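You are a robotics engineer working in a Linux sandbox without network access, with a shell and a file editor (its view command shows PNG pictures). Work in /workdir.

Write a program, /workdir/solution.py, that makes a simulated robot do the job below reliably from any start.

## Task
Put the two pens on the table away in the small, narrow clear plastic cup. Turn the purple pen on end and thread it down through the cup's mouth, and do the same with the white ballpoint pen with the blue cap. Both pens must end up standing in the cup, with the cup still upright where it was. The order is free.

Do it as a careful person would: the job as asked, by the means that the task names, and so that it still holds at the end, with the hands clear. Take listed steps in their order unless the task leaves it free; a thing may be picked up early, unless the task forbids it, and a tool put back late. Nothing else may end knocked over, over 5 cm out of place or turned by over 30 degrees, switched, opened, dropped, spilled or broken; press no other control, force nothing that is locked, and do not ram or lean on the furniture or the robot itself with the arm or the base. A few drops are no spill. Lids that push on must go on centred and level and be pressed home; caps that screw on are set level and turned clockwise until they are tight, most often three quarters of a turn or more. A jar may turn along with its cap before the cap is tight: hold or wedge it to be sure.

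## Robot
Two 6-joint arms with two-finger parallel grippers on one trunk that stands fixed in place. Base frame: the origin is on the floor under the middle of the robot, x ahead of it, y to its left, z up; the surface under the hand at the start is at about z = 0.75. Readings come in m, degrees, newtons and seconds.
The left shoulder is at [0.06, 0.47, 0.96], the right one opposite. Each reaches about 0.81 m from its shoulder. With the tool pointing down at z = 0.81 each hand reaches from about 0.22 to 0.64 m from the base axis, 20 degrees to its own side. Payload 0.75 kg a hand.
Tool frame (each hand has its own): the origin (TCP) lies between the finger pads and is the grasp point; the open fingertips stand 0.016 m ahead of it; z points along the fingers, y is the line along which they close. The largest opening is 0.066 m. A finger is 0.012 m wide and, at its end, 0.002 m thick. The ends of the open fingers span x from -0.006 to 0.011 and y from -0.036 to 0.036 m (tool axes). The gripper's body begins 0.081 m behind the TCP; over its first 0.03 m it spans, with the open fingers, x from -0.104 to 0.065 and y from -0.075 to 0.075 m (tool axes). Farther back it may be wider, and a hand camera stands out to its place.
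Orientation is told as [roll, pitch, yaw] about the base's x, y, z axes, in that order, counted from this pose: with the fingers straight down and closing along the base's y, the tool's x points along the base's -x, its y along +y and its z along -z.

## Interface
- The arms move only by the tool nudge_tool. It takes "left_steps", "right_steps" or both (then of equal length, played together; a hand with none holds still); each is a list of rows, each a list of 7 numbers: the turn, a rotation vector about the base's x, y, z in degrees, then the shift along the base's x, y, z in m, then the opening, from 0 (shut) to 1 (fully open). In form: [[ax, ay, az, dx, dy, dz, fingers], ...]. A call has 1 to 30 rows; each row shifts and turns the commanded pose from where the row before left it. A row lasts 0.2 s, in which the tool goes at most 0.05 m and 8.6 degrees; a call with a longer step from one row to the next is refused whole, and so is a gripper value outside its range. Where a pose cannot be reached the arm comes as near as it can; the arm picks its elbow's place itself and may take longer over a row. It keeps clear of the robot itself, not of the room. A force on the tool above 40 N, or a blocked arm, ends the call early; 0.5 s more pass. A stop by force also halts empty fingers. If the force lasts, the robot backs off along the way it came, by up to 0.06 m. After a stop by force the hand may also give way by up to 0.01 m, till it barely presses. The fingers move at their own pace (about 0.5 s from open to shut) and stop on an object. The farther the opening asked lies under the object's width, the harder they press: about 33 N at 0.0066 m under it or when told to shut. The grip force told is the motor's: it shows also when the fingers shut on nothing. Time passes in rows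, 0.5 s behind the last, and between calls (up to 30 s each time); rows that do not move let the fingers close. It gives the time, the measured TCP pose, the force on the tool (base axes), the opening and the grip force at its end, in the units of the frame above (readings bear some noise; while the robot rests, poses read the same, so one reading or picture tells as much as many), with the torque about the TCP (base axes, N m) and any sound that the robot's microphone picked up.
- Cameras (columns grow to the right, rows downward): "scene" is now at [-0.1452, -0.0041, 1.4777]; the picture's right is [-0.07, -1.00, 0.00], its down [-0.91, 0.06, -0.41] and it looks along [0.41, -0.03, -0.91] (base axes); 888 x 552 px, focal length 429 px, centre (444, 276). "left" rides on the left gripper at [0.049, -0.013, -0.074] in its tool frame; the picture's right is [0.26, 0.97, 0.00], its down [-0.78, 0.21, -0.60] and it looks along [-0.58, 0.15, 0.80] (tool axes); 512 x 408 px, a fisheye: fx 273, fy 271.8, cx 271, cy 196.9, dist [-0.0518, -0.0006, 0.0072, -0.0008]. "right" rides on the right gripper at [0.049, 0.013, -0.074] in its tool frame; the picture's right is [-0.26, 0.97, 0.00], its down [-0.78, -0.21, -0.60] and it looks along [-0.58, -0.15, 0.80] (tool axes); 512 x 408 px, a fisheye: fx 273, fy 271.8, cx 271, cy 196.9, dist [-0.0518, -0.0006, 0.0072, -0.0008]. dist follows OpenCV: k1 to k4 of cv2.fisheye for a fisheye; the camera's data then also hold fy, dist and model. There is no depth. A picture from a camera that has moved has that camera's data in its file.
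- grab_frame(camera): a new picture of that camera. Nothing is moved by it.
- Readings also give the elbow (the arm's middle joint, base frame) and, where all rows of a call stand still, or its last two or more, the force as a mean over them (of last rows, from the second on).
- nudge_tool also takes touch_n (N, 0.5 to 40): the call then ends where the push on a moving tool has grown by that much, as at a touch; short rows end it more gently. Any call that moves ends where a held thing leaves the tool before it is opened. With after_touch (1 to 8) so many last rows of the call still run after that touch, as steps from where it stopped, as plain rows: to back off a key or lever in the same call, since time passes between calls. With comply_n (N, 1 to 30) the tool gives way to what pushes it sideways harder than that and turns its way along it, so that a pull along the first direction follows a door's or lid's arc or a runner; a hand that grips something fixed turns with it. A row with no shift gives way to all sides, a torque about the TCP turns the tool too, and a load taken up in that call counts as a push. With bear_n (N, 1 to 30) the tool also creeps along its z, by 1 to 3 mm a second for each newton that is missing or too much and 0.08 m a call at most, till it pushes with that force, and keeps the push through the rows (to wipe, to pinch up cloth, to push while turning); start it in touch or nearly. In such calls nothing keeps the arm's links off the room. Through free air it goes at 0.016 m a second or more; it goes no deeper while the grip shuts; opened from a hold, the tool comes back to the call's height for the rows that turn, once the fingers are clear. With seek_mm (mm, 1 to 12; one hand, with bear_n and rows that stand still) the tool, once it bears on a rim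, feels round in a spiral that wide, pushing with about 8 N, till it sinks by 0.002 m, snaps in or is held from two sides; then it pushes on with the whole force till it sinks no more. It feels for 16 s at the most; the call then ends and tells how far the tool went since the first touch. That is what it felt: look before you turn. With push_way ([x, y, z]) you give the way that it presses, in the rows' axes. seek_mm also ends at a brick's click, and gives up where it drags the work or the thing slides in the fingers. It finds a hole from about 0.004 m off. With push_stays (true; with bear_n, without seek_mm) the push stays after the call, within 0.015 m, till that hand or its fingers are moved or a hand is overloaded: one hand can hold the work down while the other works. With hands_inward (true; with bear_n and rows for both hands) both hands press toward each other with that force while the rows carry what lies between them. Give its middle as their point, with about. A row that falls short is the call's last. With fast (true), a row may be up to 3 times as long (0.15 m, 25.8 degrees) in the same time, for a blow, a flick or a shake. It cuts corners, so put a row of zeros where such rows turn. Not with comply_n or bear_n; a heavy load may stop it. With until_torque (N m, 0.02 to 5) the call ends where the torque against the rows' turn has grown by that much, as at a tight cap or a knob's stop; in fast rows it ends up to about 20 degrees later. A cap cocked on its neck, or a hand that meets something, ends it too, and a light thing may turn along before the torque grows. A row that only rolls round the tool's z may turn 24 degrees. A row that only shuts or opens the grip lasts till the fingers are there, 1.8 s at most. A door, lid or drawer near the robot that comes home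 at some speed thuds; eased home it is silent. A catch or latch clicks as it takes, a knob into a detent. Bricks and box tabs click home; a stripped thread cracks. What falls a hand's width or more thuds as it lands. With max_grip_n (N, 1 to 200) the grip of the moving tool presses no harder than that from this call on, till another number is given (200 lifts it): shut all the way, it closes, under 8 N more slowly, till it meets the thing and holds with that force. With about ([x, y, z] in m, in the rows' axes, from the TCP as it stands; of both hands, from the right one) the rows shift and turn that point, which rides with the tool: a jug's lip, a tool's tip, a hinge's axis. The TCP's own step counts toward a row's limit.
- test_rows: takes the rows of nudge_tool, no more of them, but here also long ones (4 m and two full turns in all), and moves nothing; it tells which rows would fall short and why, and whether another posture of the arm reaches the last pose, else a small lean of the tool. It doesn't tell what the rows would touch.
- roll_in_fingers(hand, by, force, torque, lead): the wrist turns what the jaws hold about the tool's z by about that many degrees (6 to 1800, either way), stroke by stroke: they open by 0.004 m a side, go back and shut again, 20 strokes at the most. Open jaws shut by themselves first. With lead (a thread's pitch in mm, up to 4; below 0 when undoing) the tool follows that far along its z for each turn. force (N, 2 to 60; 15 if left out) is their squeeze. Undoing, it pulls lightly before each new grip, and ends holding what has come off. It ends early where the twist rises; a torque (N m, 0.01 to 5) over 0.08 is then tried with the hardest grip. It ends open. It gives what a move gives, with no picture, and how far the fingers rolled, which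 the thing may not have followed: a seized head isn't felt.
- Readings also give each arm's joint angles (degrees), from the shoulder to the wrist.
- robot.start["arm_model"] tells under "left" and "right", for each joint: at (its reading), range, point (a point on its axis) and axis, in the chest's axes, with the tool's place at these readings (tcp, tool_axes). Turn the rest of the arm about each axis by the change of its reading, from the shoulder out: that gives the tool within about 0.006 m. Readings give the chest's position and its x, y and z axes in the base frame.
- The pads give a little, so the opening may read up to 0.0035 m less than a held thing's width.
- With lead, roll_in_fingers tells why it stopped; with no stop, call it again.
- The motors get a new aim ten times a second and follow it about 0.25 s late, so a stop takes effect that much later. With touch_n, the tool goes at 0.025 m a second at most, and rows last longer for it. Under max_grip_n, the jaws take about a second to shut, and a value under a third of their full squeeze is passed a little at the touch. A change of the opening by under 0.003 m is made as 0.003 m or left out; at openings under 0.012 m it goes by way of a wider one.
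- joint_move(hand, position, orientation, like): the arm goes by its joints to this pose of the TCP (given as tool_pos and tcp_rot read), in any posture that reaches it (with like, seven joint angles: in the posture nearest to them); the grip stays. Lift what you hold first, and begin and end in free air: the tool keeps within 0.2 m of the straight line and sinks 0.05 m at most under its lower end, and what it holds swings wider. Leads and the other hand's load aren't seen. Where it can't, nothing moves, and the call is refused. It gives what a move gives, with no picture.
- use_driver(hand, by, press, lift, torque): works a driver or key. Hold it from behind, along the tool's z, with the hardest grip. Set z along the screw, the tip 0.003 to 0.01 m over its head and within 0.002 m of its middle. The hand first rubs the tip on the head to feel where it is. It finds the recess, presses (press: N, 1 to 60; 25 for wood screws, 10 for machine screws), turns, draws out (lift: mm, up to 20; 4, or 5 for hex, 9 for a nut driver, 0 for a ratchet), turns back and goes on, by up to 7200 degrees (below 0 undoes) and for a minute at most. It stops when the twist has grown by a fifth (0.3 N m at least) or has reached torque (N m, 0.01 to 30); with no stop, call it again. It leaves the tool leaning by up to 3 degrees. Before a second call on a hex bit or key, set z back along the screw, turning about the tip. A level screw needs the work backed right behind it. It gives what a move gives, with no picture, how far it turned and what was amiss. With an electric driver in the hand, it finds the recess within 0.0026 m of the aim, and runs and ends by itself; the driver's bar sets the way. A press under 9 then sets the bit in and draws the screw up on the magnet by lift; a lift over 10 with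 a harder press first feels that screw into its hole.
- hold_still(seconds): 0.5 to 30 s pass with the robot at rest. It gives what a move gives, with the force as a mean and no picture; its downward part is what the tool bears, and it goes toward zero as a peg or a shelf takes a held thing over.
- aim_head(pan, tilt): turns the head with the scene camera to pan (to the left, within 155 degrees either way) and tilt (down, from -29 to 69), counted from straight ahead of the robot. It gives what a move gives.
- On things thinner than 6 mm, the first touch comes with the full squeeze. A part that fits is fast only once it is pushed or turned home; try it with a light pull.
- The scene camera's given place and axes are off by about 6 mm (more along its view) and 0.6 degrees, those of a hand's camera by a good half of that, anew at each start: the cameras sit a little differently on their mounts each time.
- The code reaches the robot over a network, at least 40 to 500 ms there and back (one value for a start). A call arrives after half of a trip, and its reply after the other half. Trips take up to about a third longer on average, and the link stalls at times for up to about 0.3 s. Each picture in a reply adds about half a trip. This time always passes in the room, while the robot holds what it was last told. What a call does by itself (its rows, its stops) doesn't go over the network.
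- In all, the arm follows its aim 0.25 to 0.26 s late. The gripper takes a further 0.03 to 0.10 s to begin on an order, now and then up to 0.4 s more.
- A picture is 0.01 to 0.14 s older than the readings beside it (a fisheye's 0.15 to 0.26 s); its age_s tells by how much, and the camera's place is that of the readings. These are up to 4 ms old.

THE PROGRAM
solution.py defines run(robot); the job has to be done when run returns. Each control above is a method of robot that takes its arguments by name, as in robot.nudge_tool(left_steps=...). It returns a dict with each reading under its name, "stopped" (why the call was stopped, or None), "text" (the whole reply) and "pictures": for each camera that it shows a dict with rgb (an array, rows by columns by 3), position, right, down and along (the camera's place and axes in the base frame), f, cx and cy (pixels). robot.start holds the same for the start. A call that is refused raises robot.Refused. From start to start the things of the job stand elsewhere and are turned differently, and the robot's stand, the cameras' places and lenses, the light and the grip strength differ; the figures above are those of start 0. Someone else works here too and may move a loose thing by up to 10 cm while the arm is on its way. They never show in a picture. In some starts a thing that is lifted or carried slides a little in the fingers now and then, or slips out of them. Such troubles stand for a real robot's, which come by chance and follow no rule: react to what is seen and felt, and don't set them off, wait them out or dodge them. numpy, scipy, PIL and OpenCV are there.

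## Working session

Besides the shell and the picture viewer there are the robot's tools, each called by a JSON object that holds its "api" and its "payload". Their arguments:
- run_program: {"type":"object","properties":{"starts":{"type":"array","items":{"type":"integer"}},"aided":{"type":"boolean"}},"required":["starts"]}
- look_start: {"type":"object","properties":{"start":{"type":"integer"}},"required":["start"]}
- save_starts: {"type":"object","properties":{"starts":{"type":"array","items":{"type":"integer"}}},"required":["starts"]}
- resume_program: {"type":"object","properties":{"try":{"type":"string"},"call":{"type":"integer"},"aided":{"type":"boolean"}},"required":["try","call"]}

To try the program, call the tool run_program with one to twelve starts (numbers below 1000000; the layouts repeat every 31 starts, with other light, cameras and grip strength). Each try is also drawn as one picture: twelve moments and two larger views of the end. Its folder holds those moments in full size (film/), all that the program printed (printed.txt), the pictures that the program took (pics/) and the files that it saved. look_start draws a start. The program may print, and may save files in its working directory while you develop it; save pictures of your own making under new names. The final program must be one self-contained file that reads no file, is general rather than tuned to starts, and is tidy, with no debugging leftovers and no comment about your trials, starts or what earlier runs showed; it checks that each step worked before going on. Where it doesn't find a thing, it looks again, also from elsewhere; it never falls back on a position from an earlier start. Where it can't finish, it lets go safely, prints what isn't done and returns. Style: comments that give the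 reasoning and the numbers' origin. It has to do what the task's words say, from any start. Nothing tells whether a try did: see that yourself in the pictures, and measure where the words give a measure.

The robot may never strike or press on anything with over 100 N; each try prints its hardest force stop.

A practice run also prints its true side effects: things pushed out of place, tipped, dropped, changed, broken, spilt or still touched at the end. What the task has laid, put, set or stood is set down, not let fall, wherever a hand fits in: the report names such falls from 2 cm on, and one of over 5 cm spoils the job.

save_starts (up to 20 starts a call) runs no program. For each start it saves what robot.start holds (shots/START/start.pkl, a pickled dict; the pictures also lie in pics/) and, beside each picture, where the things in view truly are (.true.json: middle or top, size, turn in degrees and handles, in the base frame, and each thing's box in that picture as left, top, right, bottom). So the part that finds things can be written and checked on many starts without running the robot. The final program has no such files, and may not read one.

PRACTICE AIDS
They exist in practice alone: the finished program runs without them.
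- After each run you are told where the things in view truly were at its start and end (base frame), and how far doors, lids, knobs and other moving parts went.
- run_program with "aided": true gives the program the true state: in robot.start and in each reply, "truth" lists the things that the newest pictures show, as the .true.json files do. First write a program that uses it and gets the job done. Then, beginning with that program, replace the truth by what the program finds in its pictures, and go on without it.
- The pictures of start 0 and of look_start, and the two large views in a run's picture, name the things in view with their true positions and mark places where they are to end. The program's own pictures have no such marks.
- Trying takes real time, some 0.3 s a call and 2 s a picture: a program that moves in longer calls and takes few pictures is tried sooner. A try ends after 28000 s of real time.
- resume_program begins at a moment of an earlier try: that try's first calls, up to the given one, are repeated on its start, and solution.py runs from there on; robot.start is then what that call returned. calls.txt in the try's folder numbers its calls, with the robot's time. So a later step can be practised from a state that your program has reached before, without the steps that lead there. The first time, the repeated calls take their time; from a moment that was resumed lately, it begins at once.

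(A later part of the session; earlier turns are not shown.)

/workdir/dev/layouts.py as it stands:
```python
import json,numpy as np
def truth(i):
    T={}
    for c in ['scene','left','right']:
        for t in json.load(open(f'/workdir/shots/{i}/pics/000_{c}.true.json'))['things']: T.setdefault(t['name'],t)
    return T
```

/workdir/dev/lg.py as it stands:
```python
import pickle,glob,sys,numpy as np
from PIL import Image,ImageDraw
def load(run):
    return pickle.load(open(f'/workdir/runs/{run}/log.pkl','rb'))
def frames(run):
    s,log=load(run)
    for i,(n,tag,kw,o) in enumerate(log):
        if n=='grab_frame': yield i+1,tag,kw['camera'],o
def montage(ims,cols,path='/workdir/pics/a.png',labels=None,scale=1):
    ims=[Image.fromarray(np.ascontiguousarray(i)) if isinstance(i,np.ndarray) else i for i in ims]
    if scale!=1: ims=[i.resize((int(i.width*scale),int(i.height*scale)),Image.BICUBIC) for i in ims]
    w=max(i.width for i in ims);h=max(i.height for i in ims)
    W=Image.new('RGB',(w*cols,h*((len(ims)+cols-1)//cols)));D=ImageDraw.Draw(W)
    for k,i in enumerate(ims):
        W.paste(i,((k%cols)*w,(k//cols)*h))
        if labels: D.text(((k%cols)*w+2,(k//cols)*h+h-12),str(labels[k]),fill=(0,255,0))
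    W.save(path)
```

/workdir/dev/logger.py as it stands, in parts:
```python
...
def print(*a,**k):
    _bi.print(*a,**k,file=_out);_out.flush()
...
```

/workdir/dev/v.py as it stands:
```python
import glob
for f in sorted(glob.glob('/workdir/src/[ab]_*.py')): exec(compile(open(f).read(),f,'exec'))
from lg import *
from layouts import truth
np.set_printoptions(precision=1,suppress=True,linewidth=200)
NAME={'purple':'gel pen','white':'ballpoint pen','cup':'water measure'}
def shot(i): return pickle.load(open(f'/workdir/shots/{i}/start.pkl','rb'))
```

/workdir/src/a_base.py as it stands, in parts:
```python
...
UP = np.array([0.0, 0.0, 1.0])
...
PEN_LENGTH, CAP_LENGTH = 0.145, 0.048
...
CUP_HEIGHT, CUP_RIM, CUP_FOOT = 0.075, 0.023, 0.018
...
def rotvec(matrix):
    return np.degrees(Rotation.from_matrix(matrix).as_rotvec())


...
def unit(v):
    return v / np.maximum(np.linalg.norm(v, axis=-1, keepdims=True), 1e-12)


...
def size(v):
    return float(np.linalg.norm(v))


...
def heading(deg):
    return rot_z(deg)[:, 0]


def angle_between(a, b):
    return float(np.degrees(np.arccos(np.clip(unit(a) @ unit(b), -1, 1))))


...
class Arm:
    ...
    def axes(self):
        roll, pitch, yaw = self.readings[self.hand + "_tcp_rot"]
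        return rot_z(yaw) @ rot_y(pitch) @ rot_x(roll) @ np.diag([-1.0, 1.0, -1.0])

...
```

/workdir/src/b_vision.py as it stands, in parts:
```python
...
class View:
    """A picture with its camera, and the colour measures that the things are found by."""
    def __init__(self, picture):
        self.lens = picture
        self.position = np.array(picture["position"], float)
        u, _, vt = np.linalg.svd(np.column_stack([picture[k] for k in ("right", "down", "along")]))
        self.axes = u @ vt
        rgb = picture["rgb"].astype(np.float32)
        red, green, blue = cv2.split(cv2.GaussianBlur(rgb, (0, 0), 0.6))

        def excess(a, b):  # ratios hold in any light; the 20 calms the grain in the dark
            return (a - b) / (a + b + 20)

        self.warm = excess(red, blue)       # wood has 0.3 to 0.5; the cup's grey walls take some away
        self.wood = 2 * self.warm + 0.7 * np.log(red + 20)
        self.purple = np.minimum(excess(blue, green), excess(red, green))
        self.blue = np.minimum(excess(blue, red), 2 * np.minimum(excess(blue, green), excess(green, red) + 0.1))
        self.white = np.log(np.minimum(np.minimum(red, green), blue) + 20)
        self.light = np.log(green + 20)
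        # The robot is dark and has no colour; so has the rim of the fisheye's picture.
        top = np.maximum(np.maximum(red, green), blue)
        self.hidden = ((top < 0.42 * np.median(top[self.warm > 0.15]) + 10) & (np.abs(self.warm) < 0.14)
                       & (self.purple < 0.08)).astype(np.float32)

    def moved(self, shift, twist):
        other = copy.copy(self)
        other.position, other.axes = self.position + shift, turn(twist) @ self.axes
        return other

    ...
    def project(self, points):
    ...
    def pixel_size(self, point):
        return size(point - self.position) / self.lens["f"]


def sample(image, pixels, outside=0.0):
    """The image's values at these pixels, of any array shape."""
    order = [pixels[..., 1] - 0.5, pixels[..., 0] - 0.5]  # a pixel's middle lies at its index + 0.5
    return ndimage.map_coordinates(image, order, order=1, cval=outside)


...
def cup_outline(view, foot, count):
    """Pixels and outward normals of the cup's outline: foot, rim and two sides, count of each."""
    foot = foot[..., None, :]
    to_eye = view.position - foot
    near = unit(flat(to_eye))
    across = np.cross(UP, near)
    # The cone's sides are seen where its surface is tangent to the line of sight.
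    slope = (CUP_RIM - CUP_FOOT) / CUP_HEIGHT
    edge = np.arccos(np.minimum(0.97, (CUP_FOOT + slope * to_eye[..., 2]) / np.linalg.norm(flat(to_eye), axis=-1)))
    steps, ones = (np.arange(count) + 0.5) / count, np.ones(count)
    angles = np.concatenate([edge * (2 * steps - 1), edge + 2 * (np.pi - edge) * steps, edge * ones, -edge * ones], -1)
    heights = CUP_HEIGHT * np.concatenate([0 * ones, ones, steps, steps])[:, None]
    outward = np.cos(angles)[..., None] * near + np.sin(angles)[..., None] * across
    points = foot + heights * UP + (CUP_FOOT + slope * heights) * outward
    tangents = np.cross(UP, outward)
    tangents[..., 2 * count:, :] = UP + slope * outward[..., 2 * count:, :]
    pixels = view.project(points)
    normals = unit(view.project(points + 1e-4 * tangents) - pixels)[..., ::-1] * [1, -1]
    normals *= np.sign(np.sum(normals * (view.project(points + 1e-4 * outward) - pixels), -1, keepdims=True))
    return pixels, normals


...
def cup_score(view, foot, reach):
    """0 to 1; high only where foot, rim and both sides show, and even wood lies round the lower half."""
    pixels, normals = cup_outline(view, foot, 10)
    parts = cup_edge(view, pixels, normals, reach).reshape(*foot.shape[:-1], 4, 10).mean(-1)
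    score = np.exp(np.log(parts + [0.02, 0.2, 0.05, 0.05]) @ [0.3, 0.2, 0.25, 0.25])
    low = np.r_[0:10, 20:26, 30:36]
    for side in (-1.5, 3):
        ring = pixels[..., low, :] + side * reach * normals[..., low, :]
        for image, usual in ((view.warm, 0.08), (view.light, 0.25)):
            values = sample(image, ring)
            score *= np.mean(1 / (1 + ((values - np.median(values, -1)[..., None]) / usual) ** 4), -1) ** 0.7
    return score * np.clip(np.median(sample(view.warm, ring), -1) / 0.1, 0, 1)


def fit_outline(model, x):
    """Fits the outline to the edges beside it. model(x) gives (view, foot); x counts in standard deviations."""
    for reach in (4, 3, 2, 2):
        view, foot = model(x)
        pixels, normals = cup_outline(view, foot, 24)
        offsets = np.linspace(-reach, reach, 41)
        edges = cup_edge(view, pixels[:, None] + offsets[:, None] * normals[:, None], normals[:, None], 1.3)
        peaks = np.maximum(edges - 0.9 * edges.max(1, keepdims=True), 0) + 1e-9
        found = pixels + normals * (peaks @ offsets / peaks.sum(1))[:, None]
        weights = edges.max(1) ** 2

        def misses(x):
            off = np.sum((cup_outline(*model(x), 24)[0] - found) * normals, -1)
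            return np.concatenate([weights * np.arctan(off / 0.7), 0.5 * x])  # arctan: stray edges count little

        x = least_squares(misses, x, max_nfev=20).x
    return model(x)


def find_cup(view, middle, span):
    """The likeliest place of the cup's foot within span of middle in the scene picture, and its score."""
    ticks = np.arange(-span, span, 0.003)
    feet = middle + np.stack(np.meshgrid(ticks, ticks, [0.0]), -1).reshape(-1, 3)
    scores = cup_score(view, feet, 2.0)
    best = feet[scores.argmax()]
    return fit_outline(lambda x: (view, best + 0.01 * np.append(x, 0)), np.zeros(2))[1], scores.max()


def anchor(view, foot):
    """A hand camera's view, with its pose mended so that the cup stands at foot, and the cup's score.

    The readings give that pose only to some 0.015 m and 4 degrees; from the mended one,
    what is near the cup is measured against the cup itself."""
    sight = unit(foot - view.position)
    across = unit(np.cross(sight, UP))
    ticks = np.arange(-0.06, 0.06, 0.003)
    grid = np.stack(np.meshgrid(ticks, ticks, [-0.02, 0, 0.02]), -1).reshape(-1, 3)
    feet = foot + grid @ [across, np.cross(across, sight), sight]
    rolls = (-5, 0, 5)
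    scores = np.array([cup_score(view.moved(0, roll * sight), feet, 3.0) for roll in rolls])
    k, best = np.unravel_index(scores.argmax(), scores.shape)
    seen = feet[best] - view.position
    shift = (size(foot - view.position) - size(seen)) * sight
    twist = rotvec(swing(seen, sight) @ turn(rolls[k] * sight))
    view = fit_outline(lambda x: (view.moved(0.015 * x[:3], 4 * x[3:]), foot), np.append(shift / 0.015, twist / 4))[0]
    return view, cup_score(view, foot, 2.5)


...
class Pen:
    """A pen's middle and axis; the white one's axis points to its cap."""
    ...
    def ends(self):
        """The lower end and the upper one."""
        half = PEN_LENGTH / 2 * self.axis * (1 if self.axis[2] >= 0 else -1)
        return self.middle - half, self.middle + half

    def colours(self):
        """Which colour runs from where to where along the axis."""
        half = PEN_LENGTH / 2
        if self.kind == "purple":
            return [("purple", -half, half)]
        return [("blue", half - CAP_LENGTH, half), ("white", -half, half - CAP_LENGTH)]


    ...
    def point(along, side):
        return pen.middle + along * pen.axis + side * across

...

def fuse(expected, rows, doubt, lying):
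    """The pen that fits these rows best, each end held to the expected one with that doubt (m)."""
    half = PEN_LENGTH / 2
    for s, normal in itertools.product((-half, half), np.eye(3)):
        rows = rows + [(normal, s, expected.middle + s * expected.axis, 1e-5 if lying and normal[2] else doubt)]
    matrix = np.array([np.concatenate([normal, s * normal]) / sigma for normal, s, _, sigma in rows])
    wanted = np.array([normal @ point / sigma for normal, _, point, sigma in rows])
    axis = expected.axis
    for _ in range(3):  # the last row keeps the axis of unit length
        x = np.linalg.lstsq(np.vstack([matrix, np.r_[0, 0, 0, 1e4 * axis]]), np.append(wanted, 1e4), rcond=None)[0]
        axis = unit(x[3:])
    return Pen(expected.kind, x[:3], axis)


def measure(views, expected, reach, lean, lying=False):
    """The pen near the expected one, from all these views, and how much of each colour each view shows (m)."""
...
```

View /workdir/pics/a.png

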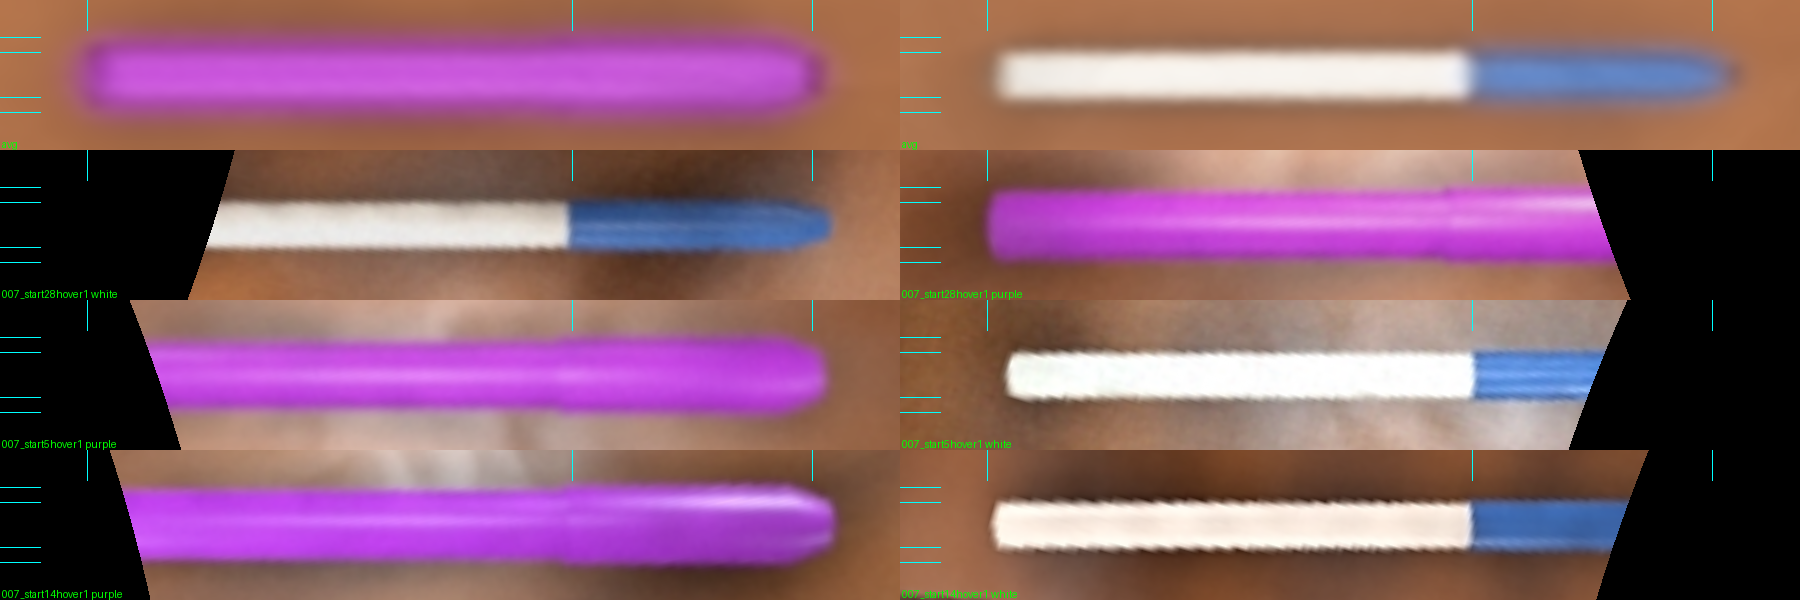

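```bash
cd /workdir && sed -i 's/^PEN_LENGTH, CAP_LENGTH = .*/PEN_LENGTH, CAP_LENGTH = 0.145, 0.052/' src/a_base.py && python3 - <<'E'
s=open('src/b_vision.py').read()
a=s.index('    def colours(self)');b=s.index('def fuse')
s=s[:a]+'''    def colours(self, eye):
        """Which colour runs from where to where along the axis, as seen from eye."""
        sight = self.middle - eye
        # Seen at a slant, the near surface shows shifted against the axis, and the ends bulge.
        slant = np.clip(self.radius * (self.axis @ sight) / size(np.cross(self.axis, sight)), -0.006, 0.006)
        end, collar = PEN_LENGTH / 2 + 0.7 * abs(slant), PEN_LENGTH / 2 - CAP_LENGTH + slant
        return {"purple": (-end, end)} if self.kind == "purple" else {"blue": (collar, end), "white": (-end, collar)}


def bar(view, colour, pixels, radius, blur):
    """Two measures, 0 to 1, over a strip of pixels: a bar of this colour has its middle here,
    and the colour itself is here. radius and blur count in the strip's columns."""
    values = sample(getattr(view, colour), pixels)
    if colour == "white":
        fits = np.clip((0.3 - np.abs(sample(view.warm, pixels))) / 0.1, 0, 1) * (1 - sample(view.hidden, pixels))
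    else:
        fits = np.clip((values - 0.03) / 0.06, 0, 1)
        values = np.clip(values, 0, 0.25) * 4

    def beside(columns):
        return ndimage.shift(values, (0, columns), order=1, mode="nearest")

    inner, outer = max(radius - blur, 0.3 * radius), radius + blur
    # Both edges have to show; the border of something wide has only one.
    step = np.sqrt((beside(inner) - beside(outer)).clip(0) * (beside(-inner) - beside(-outer)).clip(0))
    strength = ndimage.uniform_filter1d(fits, int(2 * inner) | 1, axis=1) * 1.25 * step / (step + 0.25)
    return strength, strength if colour == "white" else fits


def trace(view, pen, reach, lean):
    """Looks for the pen within reach (m) and lean (degrees) of where it is expected.

    Returns how much of each colour shows (m), and what the view tells, as rows (normal, s, point, sigma):
    the pen's axis, at s from its middle, lies in the plane through point."""
    along_step, side_step = 0.001, 0.0005
    across = unit(np.cross(pen.axis, pen.middle - view.position))
    steepest = np.tan(np.radians(lean))
    n, m = int((PEN_LENGTH / 2 + reach) / along_step) + 8, int((reach + 0.09 * steepest + 0.015) / side_step)
    s, u = np.arange(-n, n + 1) * along_step, np.arange(-m, m + 1) * side_step
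    shifts = np.flatnonzero(np.abs(s) <= reach)
    # The picture is drawn anew on a plane through the pen: there a pen is a straight bar of its true size.
    pixels = view.project(pen.middle + s[:, None, None] * pen.axis + u[:, None] * across)
    pixel = view.pixel_size(pen.middle)
    other_pen = sample(view.blue if pen.kind == "purple" else view.purple, pixels) > 0.1
    shows = 1 - np.maximum(sample(view.hidden, pixels, 1.0), other_pen)
    runs = pen.colours(view.position)
    bars = {colour: bar(view, colour, pixels, pen.radius / side_step, 1.3 * pixel / side_step) for colour in runs}

    def votes(slope, which):
        """For each shift along and across, the votes of a pen with this slope."""
        k = slope * along_step / side_step
        total = -3 * ((s[shifts, None] ** 2 + u ** 2) / reach ** 2 + (slope / steepest) ** 2) - 1e3 * (np.abs(u) > reach)
        for colour, (start, end) in runs.items():
            # A missing colour speaks against a place, unless something hides it. White may vanish in glare.
            vote = 0.5 * (bars[colour][which] - 0.3 * shows) if colour == "white" else bars[colour][which] - 0.45 * shows
            summed = cv2.warpAffine(vote, np.array([[1, -k, k * n], [0, 1, 0]]), vote.shape[::-1]).cumsum(0)
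            total = total + summed[shifts + round(end / along_step)] - summed[shifts + round(start / along_step)]
        return total

    slope = max(np.linspace(-steepest, steepest, 2 * int(lean / 0.6) + 1), key=lambda slope: votes(slope, 0).max())
    column = votes(slope, 0).max(0).argmax()
    profile = votes(slope, 1)[:, column]
    chance = np.exp(profile - profile.max())
    shift = np.average(s[shifts], weights=chance)
    doubt = np.sqrt(np.average((s[shifts] - shift) ** 2, weights=chance))

    def ray(along, side):
        return unit(pen.middle + along * pen.axis + side * across - view.position)

    axis, to_middle = unit(pen.axis + slope * across), ray(shift, u[column] + slope * shift)
    rows = [(unit(axis - (axis @ to_middle) * to_middle), 0.0, view.position, 2 * pixel + doubt)]
    seen = dict.fromkeys(runs, 0.0)
    for colour, (start, end) in runs.items():
        for i in np.flatnonzero((s > shift + start + 0.003) & (s < shift + end - 0.003))[::3]:
            near = bars[colour][0][i] * (np.abs(u - u[column] - slope * s[i]) < 0.001 + 1.5 * pixel)
            if near.max() > 0.3:
                side = np.average(u, weights=(near - 0.7 * near.max()).clip(0))
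                rows.append((unit(np.cross(axis, ray(s[i], side))), s[i] - shift, view.position, 1.5 * pixel / near.max()))
                seen[colour] += 3 * along_step
    return seen, rows


'''+s[b:]
open('src/b_vision.py','w').write(s)
E
cat > /tmp/s7.py <<'E'
import sys,time; sys.path.insert(0,'/workdir/dev')
from v import *
ims=[];lab=[];rng=np.random.default_rng(0)
for run in ['007_start28','007_start5','007_start14','007_start1','006_start2']:
  fr=list(frames(run));T={}
  for j,(c,tag,cam,o) in enumerate(fr):
    T.update({t['name']:t for t in o['truth']})
    if tag=='survey' :
        C=np.array(T['water measure']['centre']);C[2]=.75
        f,sc=find_cup(View(o['pictures']['scene']),C,.03);C0=C
    if cam=='scene' or tag.split()[0] not in('above','in') or fr[j+1][2]!='scene': continue
    k=tag.split()[1];t=time.time()
    sv=View(fr[j+1][3]['pictures']['scene']);ov,s2=anchor(View(o['pictures'][cam]),f)
    tr=np.array(T[NAME[k]]['centre'])-C0
    best=None
    for sg in ((1,-1) if k=='white' else (1,)):
        p,seen=measure([ov,sv],Pen(k,f+tr+rng.normal(size=3)*.008,sg*UP+rng.normal(size=3)*.06),.03,18)
        tot=sum(sum(x.values()) for x in seen)
        if best is None or tot>best[0]: best=tot,p,seen
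    _,p,seen=best
    print(run[4:],tag,'%.2f %.2f'%(sc,s2),'err',(p.middle-f-tr)*1000,'lean %.1f true %d'%(min(angle_between(p.axis,UP),angle_between(p.axis,-UP)),abs(90-T[NAME[k]]['tilt'])),[[round(x*1e3) for x in y.values()] for y in seen],'%.1fs'%(time.time()-t))
    if tag.startswith('above') and fr[j-2][1]!=tag:
      for w,R in ((ov,120),(sv,50)):
        q0=w.project(f+.11*UP).astype(int);im=Image.fromarray(w.lens['rgb']).crop((q0[0]-R,q0[1]-R,q0[0]+R,q0[1]+R)).resize((300,300),Image.BICUBIC)
        D=ImageDraw.Draw(im)
        for q in (np.vstack([cup_outline(w,f,8)[0],w.project(np.linspace(*p.ends(),12))])-q0+R)*150/R: D.ellipse((q[0]-.6,q[1]-.6,q[0]+.6,q[1]+.6),fill=(0,255,0))
        ims.append(im);lab.append(run[4:]+tag)
montage(ims,6,labels=lab)
E
python3 /tmp/s7.py
```

```text
start28 above white 0.79 0.24 err [  6.8   2.7 -13.6] lean 3.7 true 2 [[39, 30], [36, 87]] 1.1s
start28 above white 0.79 0.25 err [  4.3   1.8 -12.3] lean 2.4 true 1 [[39, 36], [24, 81]] 1.1s
start28 in white 0.79 0.24 err [  3.7   1.1 -11.1] lean 1.4 true 0 [[36, 57], [30, 87]] 1.1s
start28 in white 0.79 0.24 err [ 4.5  1.7 -9.8] lean 2.3 true 1 [[39, 63], [27, 87]] 1.1s
start28 in white 0.79 0.24 err [ 3.4  1.8 -8.5] lean 2.3 true 1 [[39, 36], [27, 78]] 1.1s
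start28 above purple 0.80 0.77 err [-9.2  0.2  9.5] lean 6.7 true 14 [[0], [60]] 0.7s
start28 above purple 0.80 0.76 err [ 6.8  1.  -1.2] lean 8.0 true 1 [[0], [114]] 0.6s
start28 in purple 0.80 0.71 err [-1.6  0.6 -2.9] lean 2.5 true 1 [[63], [126]] 0.6s
start28 in purple 0.80 0.70 err [ 2.1  1.1 -2.6] lean 2.1 true 0 [[90], [126]] 0.6s
start28 in purple 0.80 0.64 err [3.1 1.5 0.6] lean 2.2 true 0 [[99], [132]] 0.6s
start5 above purple 0.81 0.77 err [ 2.3 -0.5 -3.5] lean 9.8 true 8 [[126], [102]] 0.6s
start5 above purple 0.81 0.74 err [ 1.6 -0.6 -3.7] lean 3.3 true 1 [[126], [114]] 0.6s
start5 in purple 0.81 0.73 err [ 1.8 -0.5 -3.7] lean 2.3 true 0 [[129], [126]] 0.7s
start5 in purple 0.81 0.73 err [ 0.4  0.4 -1.7] lean 2.2 true 0 [[129], [126]] 0.7s
start5 in purple 0.81 0.74 err [-1.3  1.   0.1] lean 3.1 true 0 [[123], [126]] 0.7s
start5 above white 0.77 0.55 err [-5.4 -1.8  2.3] lean 7.5 true 8 [[39, 69], [48, 72]] 1.1s
start5 above white 0.77 0.54 err [-5.  -1.   1.6] lean 1.7 true 1 [[45, 75], [45, 78]] 1.2s
start5 in white 0.77 0.65 err [-18.2  -1.4   8.5] lean 7.3 true 1 [[45, 87], [45, 81]] 1.2s
start5 in white 0.77 0.58 err [-11.8  -1.4  11.8] lean 4.5 true 0 [[45, 84], [42, 84]] 1.2s
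start5 in white 0.77 0.49 err [ 1.5 -1.3 -1.4] lean 1.4 true 0 [[21, 87], [33, 90]] 1.2s
start14 above purple 0.83 0.81 err [-0.6  0.3 -3.5] lean 4.0 true 3 [[129], [129]] 0.8s
start14 above purple 0.83 0.79 err [ 1.4 -0.1 -4.2] lean 2.3 true 0 [[132], [132]] 0.7s
start14 in purple 0.83 0.76 err [-0.2 -0.2 -4.2] lean 3.0 true 0 [[132], [129]] 0.6s
start14 in purple 0.83 0.75 err [ 0.9 -0.3 -3.4] lean 3.3 true 0 [[126], [129]] 0.7s
start14 in purple 0.83 0.73 err [ 0.3  0.5 -1.7] lean 3.3 true 0 [[117], [129]] 0.6s
start14 above white 0.76 0.58 err [ 22.7  -3.1 -30.9] lean 1.8 true 2 [[0, 27], [45, 81]] 1.1s
start14 above white 0.76 0.58 err [ 22.6  -3.3 -26.7] lean 10.4 true 0 [[0, 21], [45, 84]] 1.1s
start14 in white 0.76 0.57 err [-2.3 -0.2 -0.3] lean 1.7 true 1 [[48, 36], [45, 84]] 1.1s
start14 in white 0.76 0.54 err [-9.6  0.4  2.1] lean 5.0 true 1 [[45, 69], [45, 87]] 1.1s
start14 in white 0.76 0.51 err [ 0.5 -2.6  0.3] lean 1.1 true 0 [[45, 84], [42, 93]] 1.1s
start1 above white 0.68 0.72 err [-0.5 -2.   0.4] lean 17.6 true 14 [[45, 57], [39, 60]] 1.1s
start1 above white 0.68 0.72 err [ 1.5 -0.8 -1. ] lean 5.3 true 2 [[45, 66], [39, 60]] 1.1s
start1 in white 0.68 0.72 err [ 2.9 -0.5  0.1] lean 3.1 true 0 [[48, 45], [33, 69]] 1.0s
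start1 in white 0.68 0.72 err [-0.8 -3.5  2.4] lean 1.8 true 0 [[21, 45], [0, 87]] 1.1s
start1 in white 0.68 0.70 err [-1.4 -3.4  2.9] lean 3.9 true 1 [[3, 60], [0, 84]] 1.0s
start2 above white 0.71 0.53 err [-4.1 -1.4  4.1] lean 4.3 true 4 [[48, 33], [45, 84]] 1.1s
start2 above white 0.71 0.53 err [-3.8 -1.3  3.4] lean 8.6 true 9 [[45, 33], [45, 84]] 1.1s
start2 in white 0.71 0.34 err [ 7.7 -2.1 -5.3] lean 25.2 true 23 [[45, 27], [42, 78]] 1.1s
start2 in white 0.71 0.32 err [ 2.5 -2.2 -0.2] lean 22.0 true 22 [[27, 39], [42, 81]] 1.1s
start2 in white 0.71 0.46 err [ -3.4  34.7 -10.6] lean 7.1 true 21 [[0, 0], [0, 30]] 1.0s
start2 above purple 0.68 0.67 err [ 0.7 -2.4 -4.5] lean 6.8 true 5 [[105], [129]] 0.7s
start2 above purple 0.68 0.66 err [-0.1 -3.1 -5. ] lean 12.1 true 11 [[105], [129]] 0.8s
start2 in purple 0.68 0.64 err [-0.3 -2.7 -4.7] lean 22.6 true 22 [[120], [123]] 0.8s
start2 in purple 0.68 0.59 err [-7.2 -2.1 10.2] lean 21.4 true 22 [[138], [123]] 0.8s
start2 in purple 0.68 0.54 err [-17.1  -8.   -8.4] lean 13.5 true 22 [[135], [129]] 0.7s
```

View /workdir/pics/a.png

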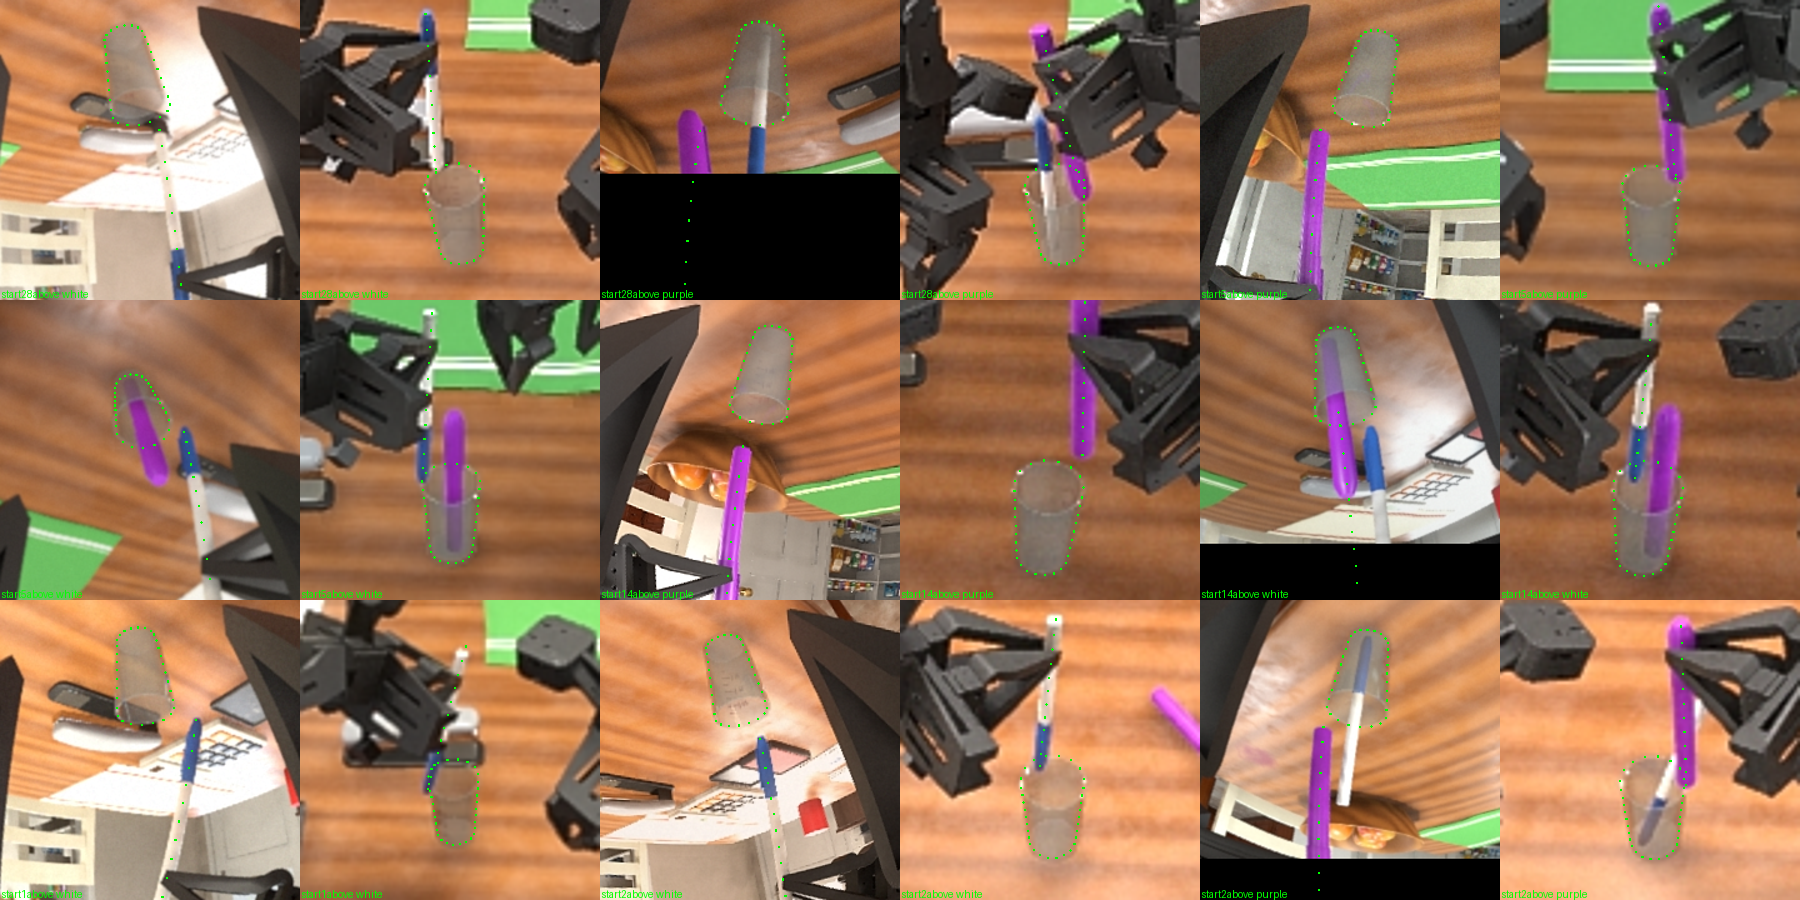

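```bash
cd /workdir && cat > /tmp/s8.py <<'E'
import sys,time; sys.path.insert(0,'/workdir/dev')
import v as V
from v import *
ims=[];lab=[]
for run in ['007_start28','007_start5','007_start14','007_start1','006_start2']:
  for c,tag,cam,o in frames(run):
    if cam=='scene' or tag.split()[0] not in('cup',): continue
    T={t['name']:t for t in o['truth']}
    f=np.array(T['water measure']['centre']);f[2]=.75
    V.CUP_RIM,V.CUP_FOOT=.023,.018
    v=View(o['pictures'][cam]);w,sc=anchor(v,f)
    # rectified cup
    sight=unit(f+.0375*UP-w.position);ac=unit(np.cross(sight,UP));up=np.cross(ac,sight)
    g=np.arange(-.06,.06,.0003);h=np.arange(-.04,.04,.0003)
    px=w.project(f+.0375*UP-g[:,None,None]*up+h[None,:,None]*ac)
    im=np.stack([ndimage.map_coordinates(w.lens['rgb'][...,k].astype(float),[px[...,1]-.5,px[...,0]-.5],order=3) for k in range(3)],-1)
    im=np.clip((im-im.mean())*1.6+128,0,255).astype(np.uint8);im=Image.fromarray(im);D=ImageDraw.Draw(im)
    for z,r in ((0,.018),(.075,.023)):
        for a in range(0,360,15):
            P=f+z*UP+r*heading(a)-w.position;P=P*size(f+.0375*UP-w.position)/(P@sight)
            x,y=(P@ac+.04)/.0003,(-P@up+.06)/.0003;D.ellipse((x-.7,y-.7,x+.7,y+.7),fill=(0,255,0))
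    ims.append(im);lab.append(run[4:]+tag)
    def model(x):
        V.CUP_RIM,V.CUP_FOOT=.023+.003*x[6],.018+.003*x[7]
        return v.moved(.015*x[:3],4*x[3:6]),f
    w2,_=fit_outline(model,np.r_[(w.position-v.position)/.015,rotvec(w.axes@v.axes.T)/4,0,0])
    print(run,tag,'%.2f rim %.1f foot %.1f'%(sc,V.CUP_RIM*1e3,V.CUP_FOOT*1e3),(w2.position-v.position)*1000,rotvec(w2.axes@v.axes.T))
montage(ims,5,labels=lab)
E
python3 /tmp/s8.py
```

```text
007_start28 cup white 0.25 rim 20.1 foot 16.5 [  4.    5.9 -18.1] [ 0.  -1.8  0.3]
007_start28 cup purple 0.79 rim 22.5 foot 17.9 [-1.8 -0.3 -6.2] [-2.1 -0.6 -0.3]
007_start5 cup purple 0.79 rim 23.5 foot 18.2 [0.8 4.8 1.4] [-1.8  1.6  1.2]
007_start5 cup white 0.55 rim 21.1 foot 14.4 [-4.   0.2 -6.7] [ 4.3 -3.3  0.5]
007_start14 cup purple 0.81 rim 23.3 foot 18.2 [  0.6   5.3 -10.3] [ 0.5 -0.1  1.1]
007_start14 cup white 0.59 rim 22.5 foot 17.1 [-2.5  2.  -6.2] [-0.2  1.2  0.8]
007_start1 cup white 0.74 rim 22.3 foot 18.4 [-1.7  5.4 -0.5] [-1.5 -1.3  1.5]
006_start2 cup white 0.55 rim 20.9 foot 17.9 [ 2.2 -6.9 -2.3] [ 0.7  2.2 -1.7]
006_start2 cup purple 0.68 rim 21.9 foot 16.2 [ 0.   3.6 -9.1] [-0.4 -1.   0.5]
```

View /workdir/pics/a.png

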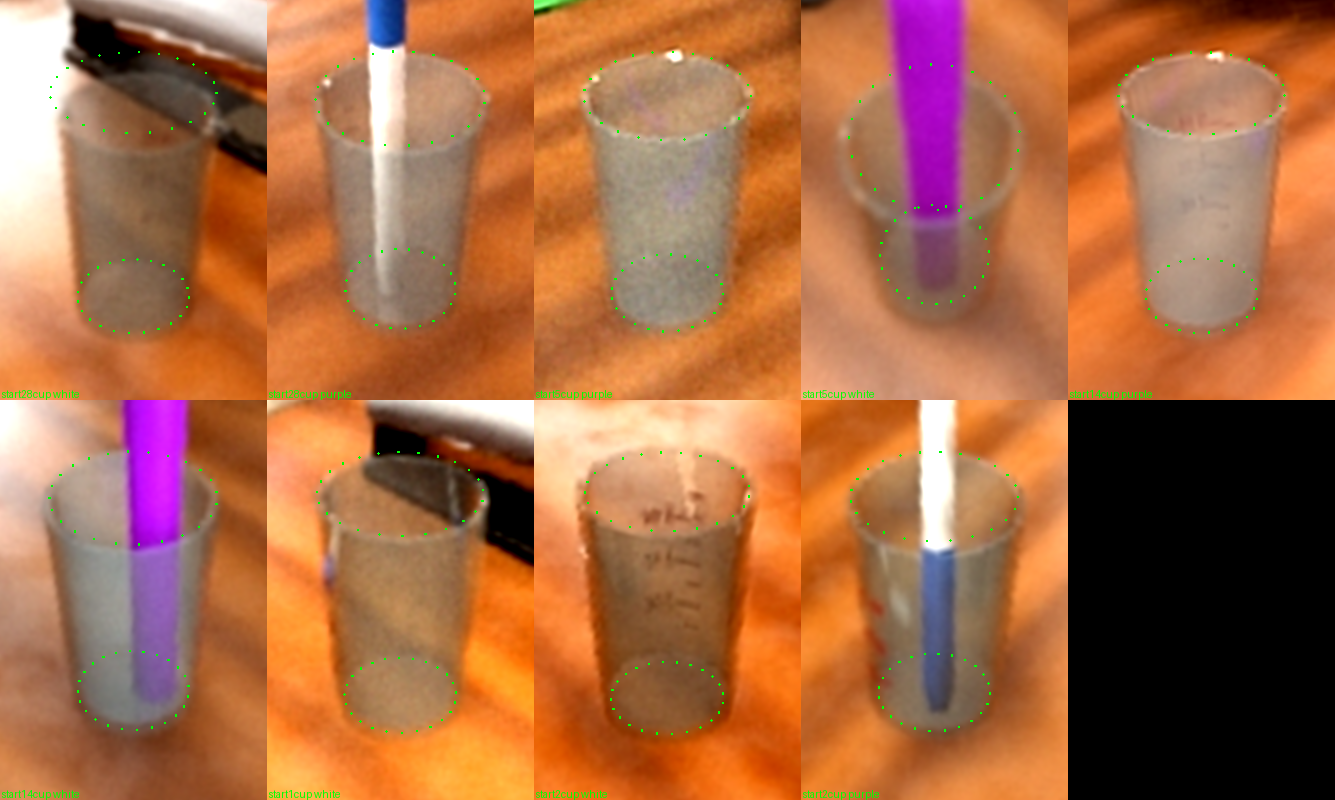

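```bash
cd /workdir && python3 - <<'E'
s=open('src/b_vision.py').read()
s=s.replace('''        self.wood = 2 * self.warm + 0.7 * np.log(red + 20)
''','''        self.red = np.log(red + 20)
        self.wood = 2 * self.warm + 0.7 * self.red
''')
s=s.replace('''outline: foot, rim and two sides, count of each."""''','''outline: foot, far rim, two sides and near rim, count of each."""''')
s=s.replace('''    angles = np.concatenate([edge * (2 * steps - 1), edge + 2 * (np.pi - edge) * steps, edge * ones, -edge * ones], -1)
    heights = CUP_HEIGHT * np.concatenate([0 * ones, ones, steps, steps])[:, None]
''','''    near_arc, far_arc = edge * (2 * steps - 1), edge + 2 * (np.pi - edge) * steps
    angles = np.concatenate([near_arc, far_arc, edge * ones, -edge * ones, near_arc], -1)
    heights = CUP_HEIGHT * np.concatenate([0 * ones, ones, steps, steps, ones])[:, None]
''')
s=s.replace('''    tangents[..., 2 * count:, :] = UP + slope * outward[..., 2 * count:, :]
''','''    sides = np.s_[..., 2 * count:4 * count, :]
    tangents[sides] = UP + slope * outward[sides]
''')
s=s.replace(".reshape(*foot.shape[:-1], 4, 10).mean(-1)",".reshape(*foot.shape[:-1], 5, 10).mean(-1)[..., :4]")
a=s.index('def fit_outline');b=s.index('def find_cup')
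s=s[:a]+'''def fit_outline(model, x, reach):
    """Fits the outline to the picture. model(x) gives (view, foot); x counts in standard deviations.

    The walls take away red right from their outer edge on, and the rim is a thin pale line."""
    on_rim = np.repeat([False, True, False, False, True], 24)[:, None]
    for reach in (reach, 0.6 * reach, 2, 1.5):
        view, foot = model(x)
        pixels, normals = cup_outline(view, foot, 24)
        offsets = np.linspace(-reach, reach, 41)

        def beside(image, by):
            return sample(image, pixels[:, None] + (offsets[:, None] + by) * normals[:, None])

        edge = beside(view.red, 1.2) - beside(view.red, -1.2) + 0.3 * (beside(view.warm, 1.2) - beside(view.warm, -1.2))
        line = 3 * (beside(view.white, 0) - np.maximum(beside(view.white, 1.8), beside(view.white, -1.8)))
        marks = np.where(on_rim, line, edge).clip(0)
        peaks = (marks - 0.8 * marks.max(1, keepdims=True)).clip(0) + 1e-9
        found = pixels + normals * (peaks @ offsets / peaks.sum(1))[:, None]
        # The robot and the pens have edges of their own.
        clear = np.all([beside(m, 0).max(1) < 0.1 for m in (view.hidden, view.purple, view.blue)], 0)
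        weights = clear * marks.max(1) / (marks.max(1) + 0.1)

        def misses(x):
            off = np.sum((cup_outline(*model(x), 24)[0] - found) * normals, -1)
            return np.concatenate([weights * np.arctan(3 * off / reach), 0.7 * x])  # arctan: stray marks count little

        x = least_squares(misses, x, max_nfev=20).x
    return model(x)


'''+s[b:]
s=s.replace("np.zeros(2))[1]","np.zeros(2), 3)[1]").replace("np.append(shift / 0.015, twist / 4))[0]","np.append(shift / 0.015, twist / 4), 6)[0]")
open('src/b_vision.py','w').write(s)
E
sed -i 's|,0,0\])$|,0,0],3)|' /tmp/s8.py; python3 /tmp/s8.py
```

```text
007_start28 cup white 0.25 rim 23.0 foot 19.8 [ -8.3 -12.1   7.5] [ 0.4  0.1 -0.5]
007_start28 cup purple 0.79 rim 22.7 foot 18.9 [-0.3 -1.3 -0.9] [-1.6  0.2 -0.3]
007_start5 cup purple 0.80 rim 22.8 foot 19.2 [1.1 3.9 4.1] [-1.3  1.6  1.1]
007_start5 cup white 0.49 rim 21.7 foot 15.2 [-3.2 -0.7 -4.5] [ 4.7 -3.3  0.3]
007_start14 cup purple 0.80 rim 22.9 foot 20.2 [ 1.2  4.7 -2. ] [1.6 0.7 1.1]
007_start14 cup white 0.59 rim 22.8 foot 19.3 [ 0.3  1.4 -1. ] [0.1 2.7 0.2]
007_start1 cup white 0.74 rim 24.3 foot 20.4 [-13.6  -4.1   1.8] [-1.3 -3.1  2. ]
006_start2 cup white 0.55 rim 22.3 foot 19.2 [9.9 2.9 0.9] [-0.8  3.5 -1.8]
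006_start2 cup purple 0.68 rim 23.5 foot 19.1 [-3.1  9.9  0.1] [-0.4 -0.4  0.8]
```

```bash
cd /workdir && sed -i 's/^CUP_HEIGHT, CUP_RIM, CUP_FOOT = .*/CUP_HEIGHT, CUP_RIM, CUP_FOOT = 0.075, 0.023, 0.0193/' src/a_base.py && sed -i 's/\.018/.0193/g' /tmp/s8.py && python3 - <<'E'
s=open('/tmp/s7.py').read()
s=s.replace("'lean %.1f true %d'%(min(angle_between(p.axis,UP),angle_between(p.axis,-UP)),abs(90-T[NAME[k]]['tilt']))","'lean',np.degrees(p.axis[:2]/p.axis[2]),abs(90-T[NAME[k]]['tilt'])").replace(",'%.1fs'%(time.time()-t))",")").replace("'%.2f %.2f'%(sc,s2),'err',","")
s=s.replace("    k=tag.split()[1];","    if (run,tag.split()[1]) in (('007_start28','purple'),('007_start14','white')) and tag.startswith('above') or run=='006_start2' and tag.startswith('in'): continue\n    k=tag.split()[1];")
open('/tmp/s7.py','w').write(s)
E
python3 /tmp/s7.py; python3 /tmp/s8.py >/dev/null
```

```text
start28 above white [1.1 1.7 1.5] lean [ 2.2 -1.9] 2 [[36, 30], [30, 87]]
start28 above white [ 2.7  1.3 -0.2] lean [ 1.7 -1.4] 1 [[39, 36], [24, 81]]
start28 in white [ 1.5  0.8 -0.2] lean [ 0.  -1.2] 0 [[39, 57], [30, 87]]
start28 in white [ 1.3  1.2 -0.2] lean [ 0.2 -1.5] 1 [[39, 69], [27, 87]]
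start28 in white [ 1.7  1.5 -0.2] lean [ 0.4 -2.1] 1 [[39, 39], [27, 81]]
start28 in purple [-2.   0.8 -1.1] lean [ 1.2 -2.3] 1 [[63], [132]]
start28 in purple [ 2.5  1.5 -1.7] lean [ 2.  -1.8] 0 [[90], [126]]
start28 in purple [3.1 1.8 1.4] lean [ 2.7 -1.2] 0 [[102], [132]]
start5 above purple [ 1.2 -0.5 -0.9] lean [8.4 5.2] 8 [[126], [102]]
start5 above purple [ 0.6 -0.6 -0.8] lean [2.9 0.2] 1 [[123], [114]]
start5 in purple [ 0.6 -0.5 -1.1] lean [ 1.4 -1.3] 0 [[129], [123]]
start5 in purple [-0.1  0.3  0.6] lean [ 1.7 -1.2] 0 [[132], [129]]
start5 in purple [-1.7  0.9  1.3] lean [ 2.6 -1.3] 0 [[129], [129]]
start5 above white [ 4.5 -1.9 -0.3] lean [10.9 -4.2] 8 [[39, 63], [45, 72]]
start5 above white [ 5.7 -0.7 -2. ] lean [4.6 1.9] 1 [[45, 66], [45, 75]]
start5 in white [ 3.2 -0.8 -0.2] lean [3.3 0.5] 1 [[45, 84], [45, 78]]
start5 in white [-10.4  -1.4  11. ] lean [-4.1  1. ] 0 [[45, 87], [42, 84]]
start5 in white [ 5.2 -1.1  1. ] lean [4.7 1.3] 0 [[15, 81], [33, 87]]
start14 above purple [-0.7  0.1 -1.9] lean [0.3 4. ] 3 [[129], [129]]
start14 above purple [ 1.  -0.2 -2.4] lean [-1.4  2. ] 0 [[129], [132]]
start14 in purple [ 0.3 -0.5 -3.5] lean [-1.9  2.3] 0 [[132], [129]]
start14 in purple [ 0.9 -0.6 -3.1] lean [-1.9  2.9] 0 [[123], [129]]
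start14 in purple [ 0.5  0.1 -1.7] lean [-1.8  3. ] 0 [[117], [132]]
start14 in white [ 1.8 -0.2 -0.4] lean [0.3 1.3] 1 [[45, 36], [45, 84]]
start14 in white [ 1.7 -0.1  1.7] lean [1.2 1.9] 1 [[48, 63], [42, 84]]
start14 in white [ 3.4 -2.3  0.9] lean [1.2 0.8] 0 [[45, 84], [39, 93]]
start1 above white [-1.6 -1.9  2.2] lean [  9.8 -14.6] 14 [[45, 57], [42, 63]]
start1 above white [-0.2 -0.8  0.6] lean [-0.3 -5.2] 2 [[48, 66], [39, 63]]
start1 in white [ 2.6 -0.5  0.5] lean [-1.9 -2.8] 0 [[45, 45], [33, 69]]
start1 in white [ 0.2 -2.4  2.5] lean [-0.3 -2.3] 0 [[24, 54], [0, 81]]
start1 in white [-1.7 -3.3  2.6] lean [ 2.8 -1.8] 1 [[3, 60], [0, 84]]
start2 above white [-0.7 -0.3 -1.3] lean [ 1.2 -4.2] 4 [[45, 33], [45, 87]]
start2 above white [-0.1 -0.2 -1.9] lean [ 4.7 -7.8] 9 [[45, 39], [45, 84]]
start2 above purple [ 1.5 -1.2 -1.8] lean [7.  1.4] 5 [[102], [129]]
start2 above purple [ 1.2 -1.7 -2.4] lean [10.7  6.7] 11 [[99], [123]]
```

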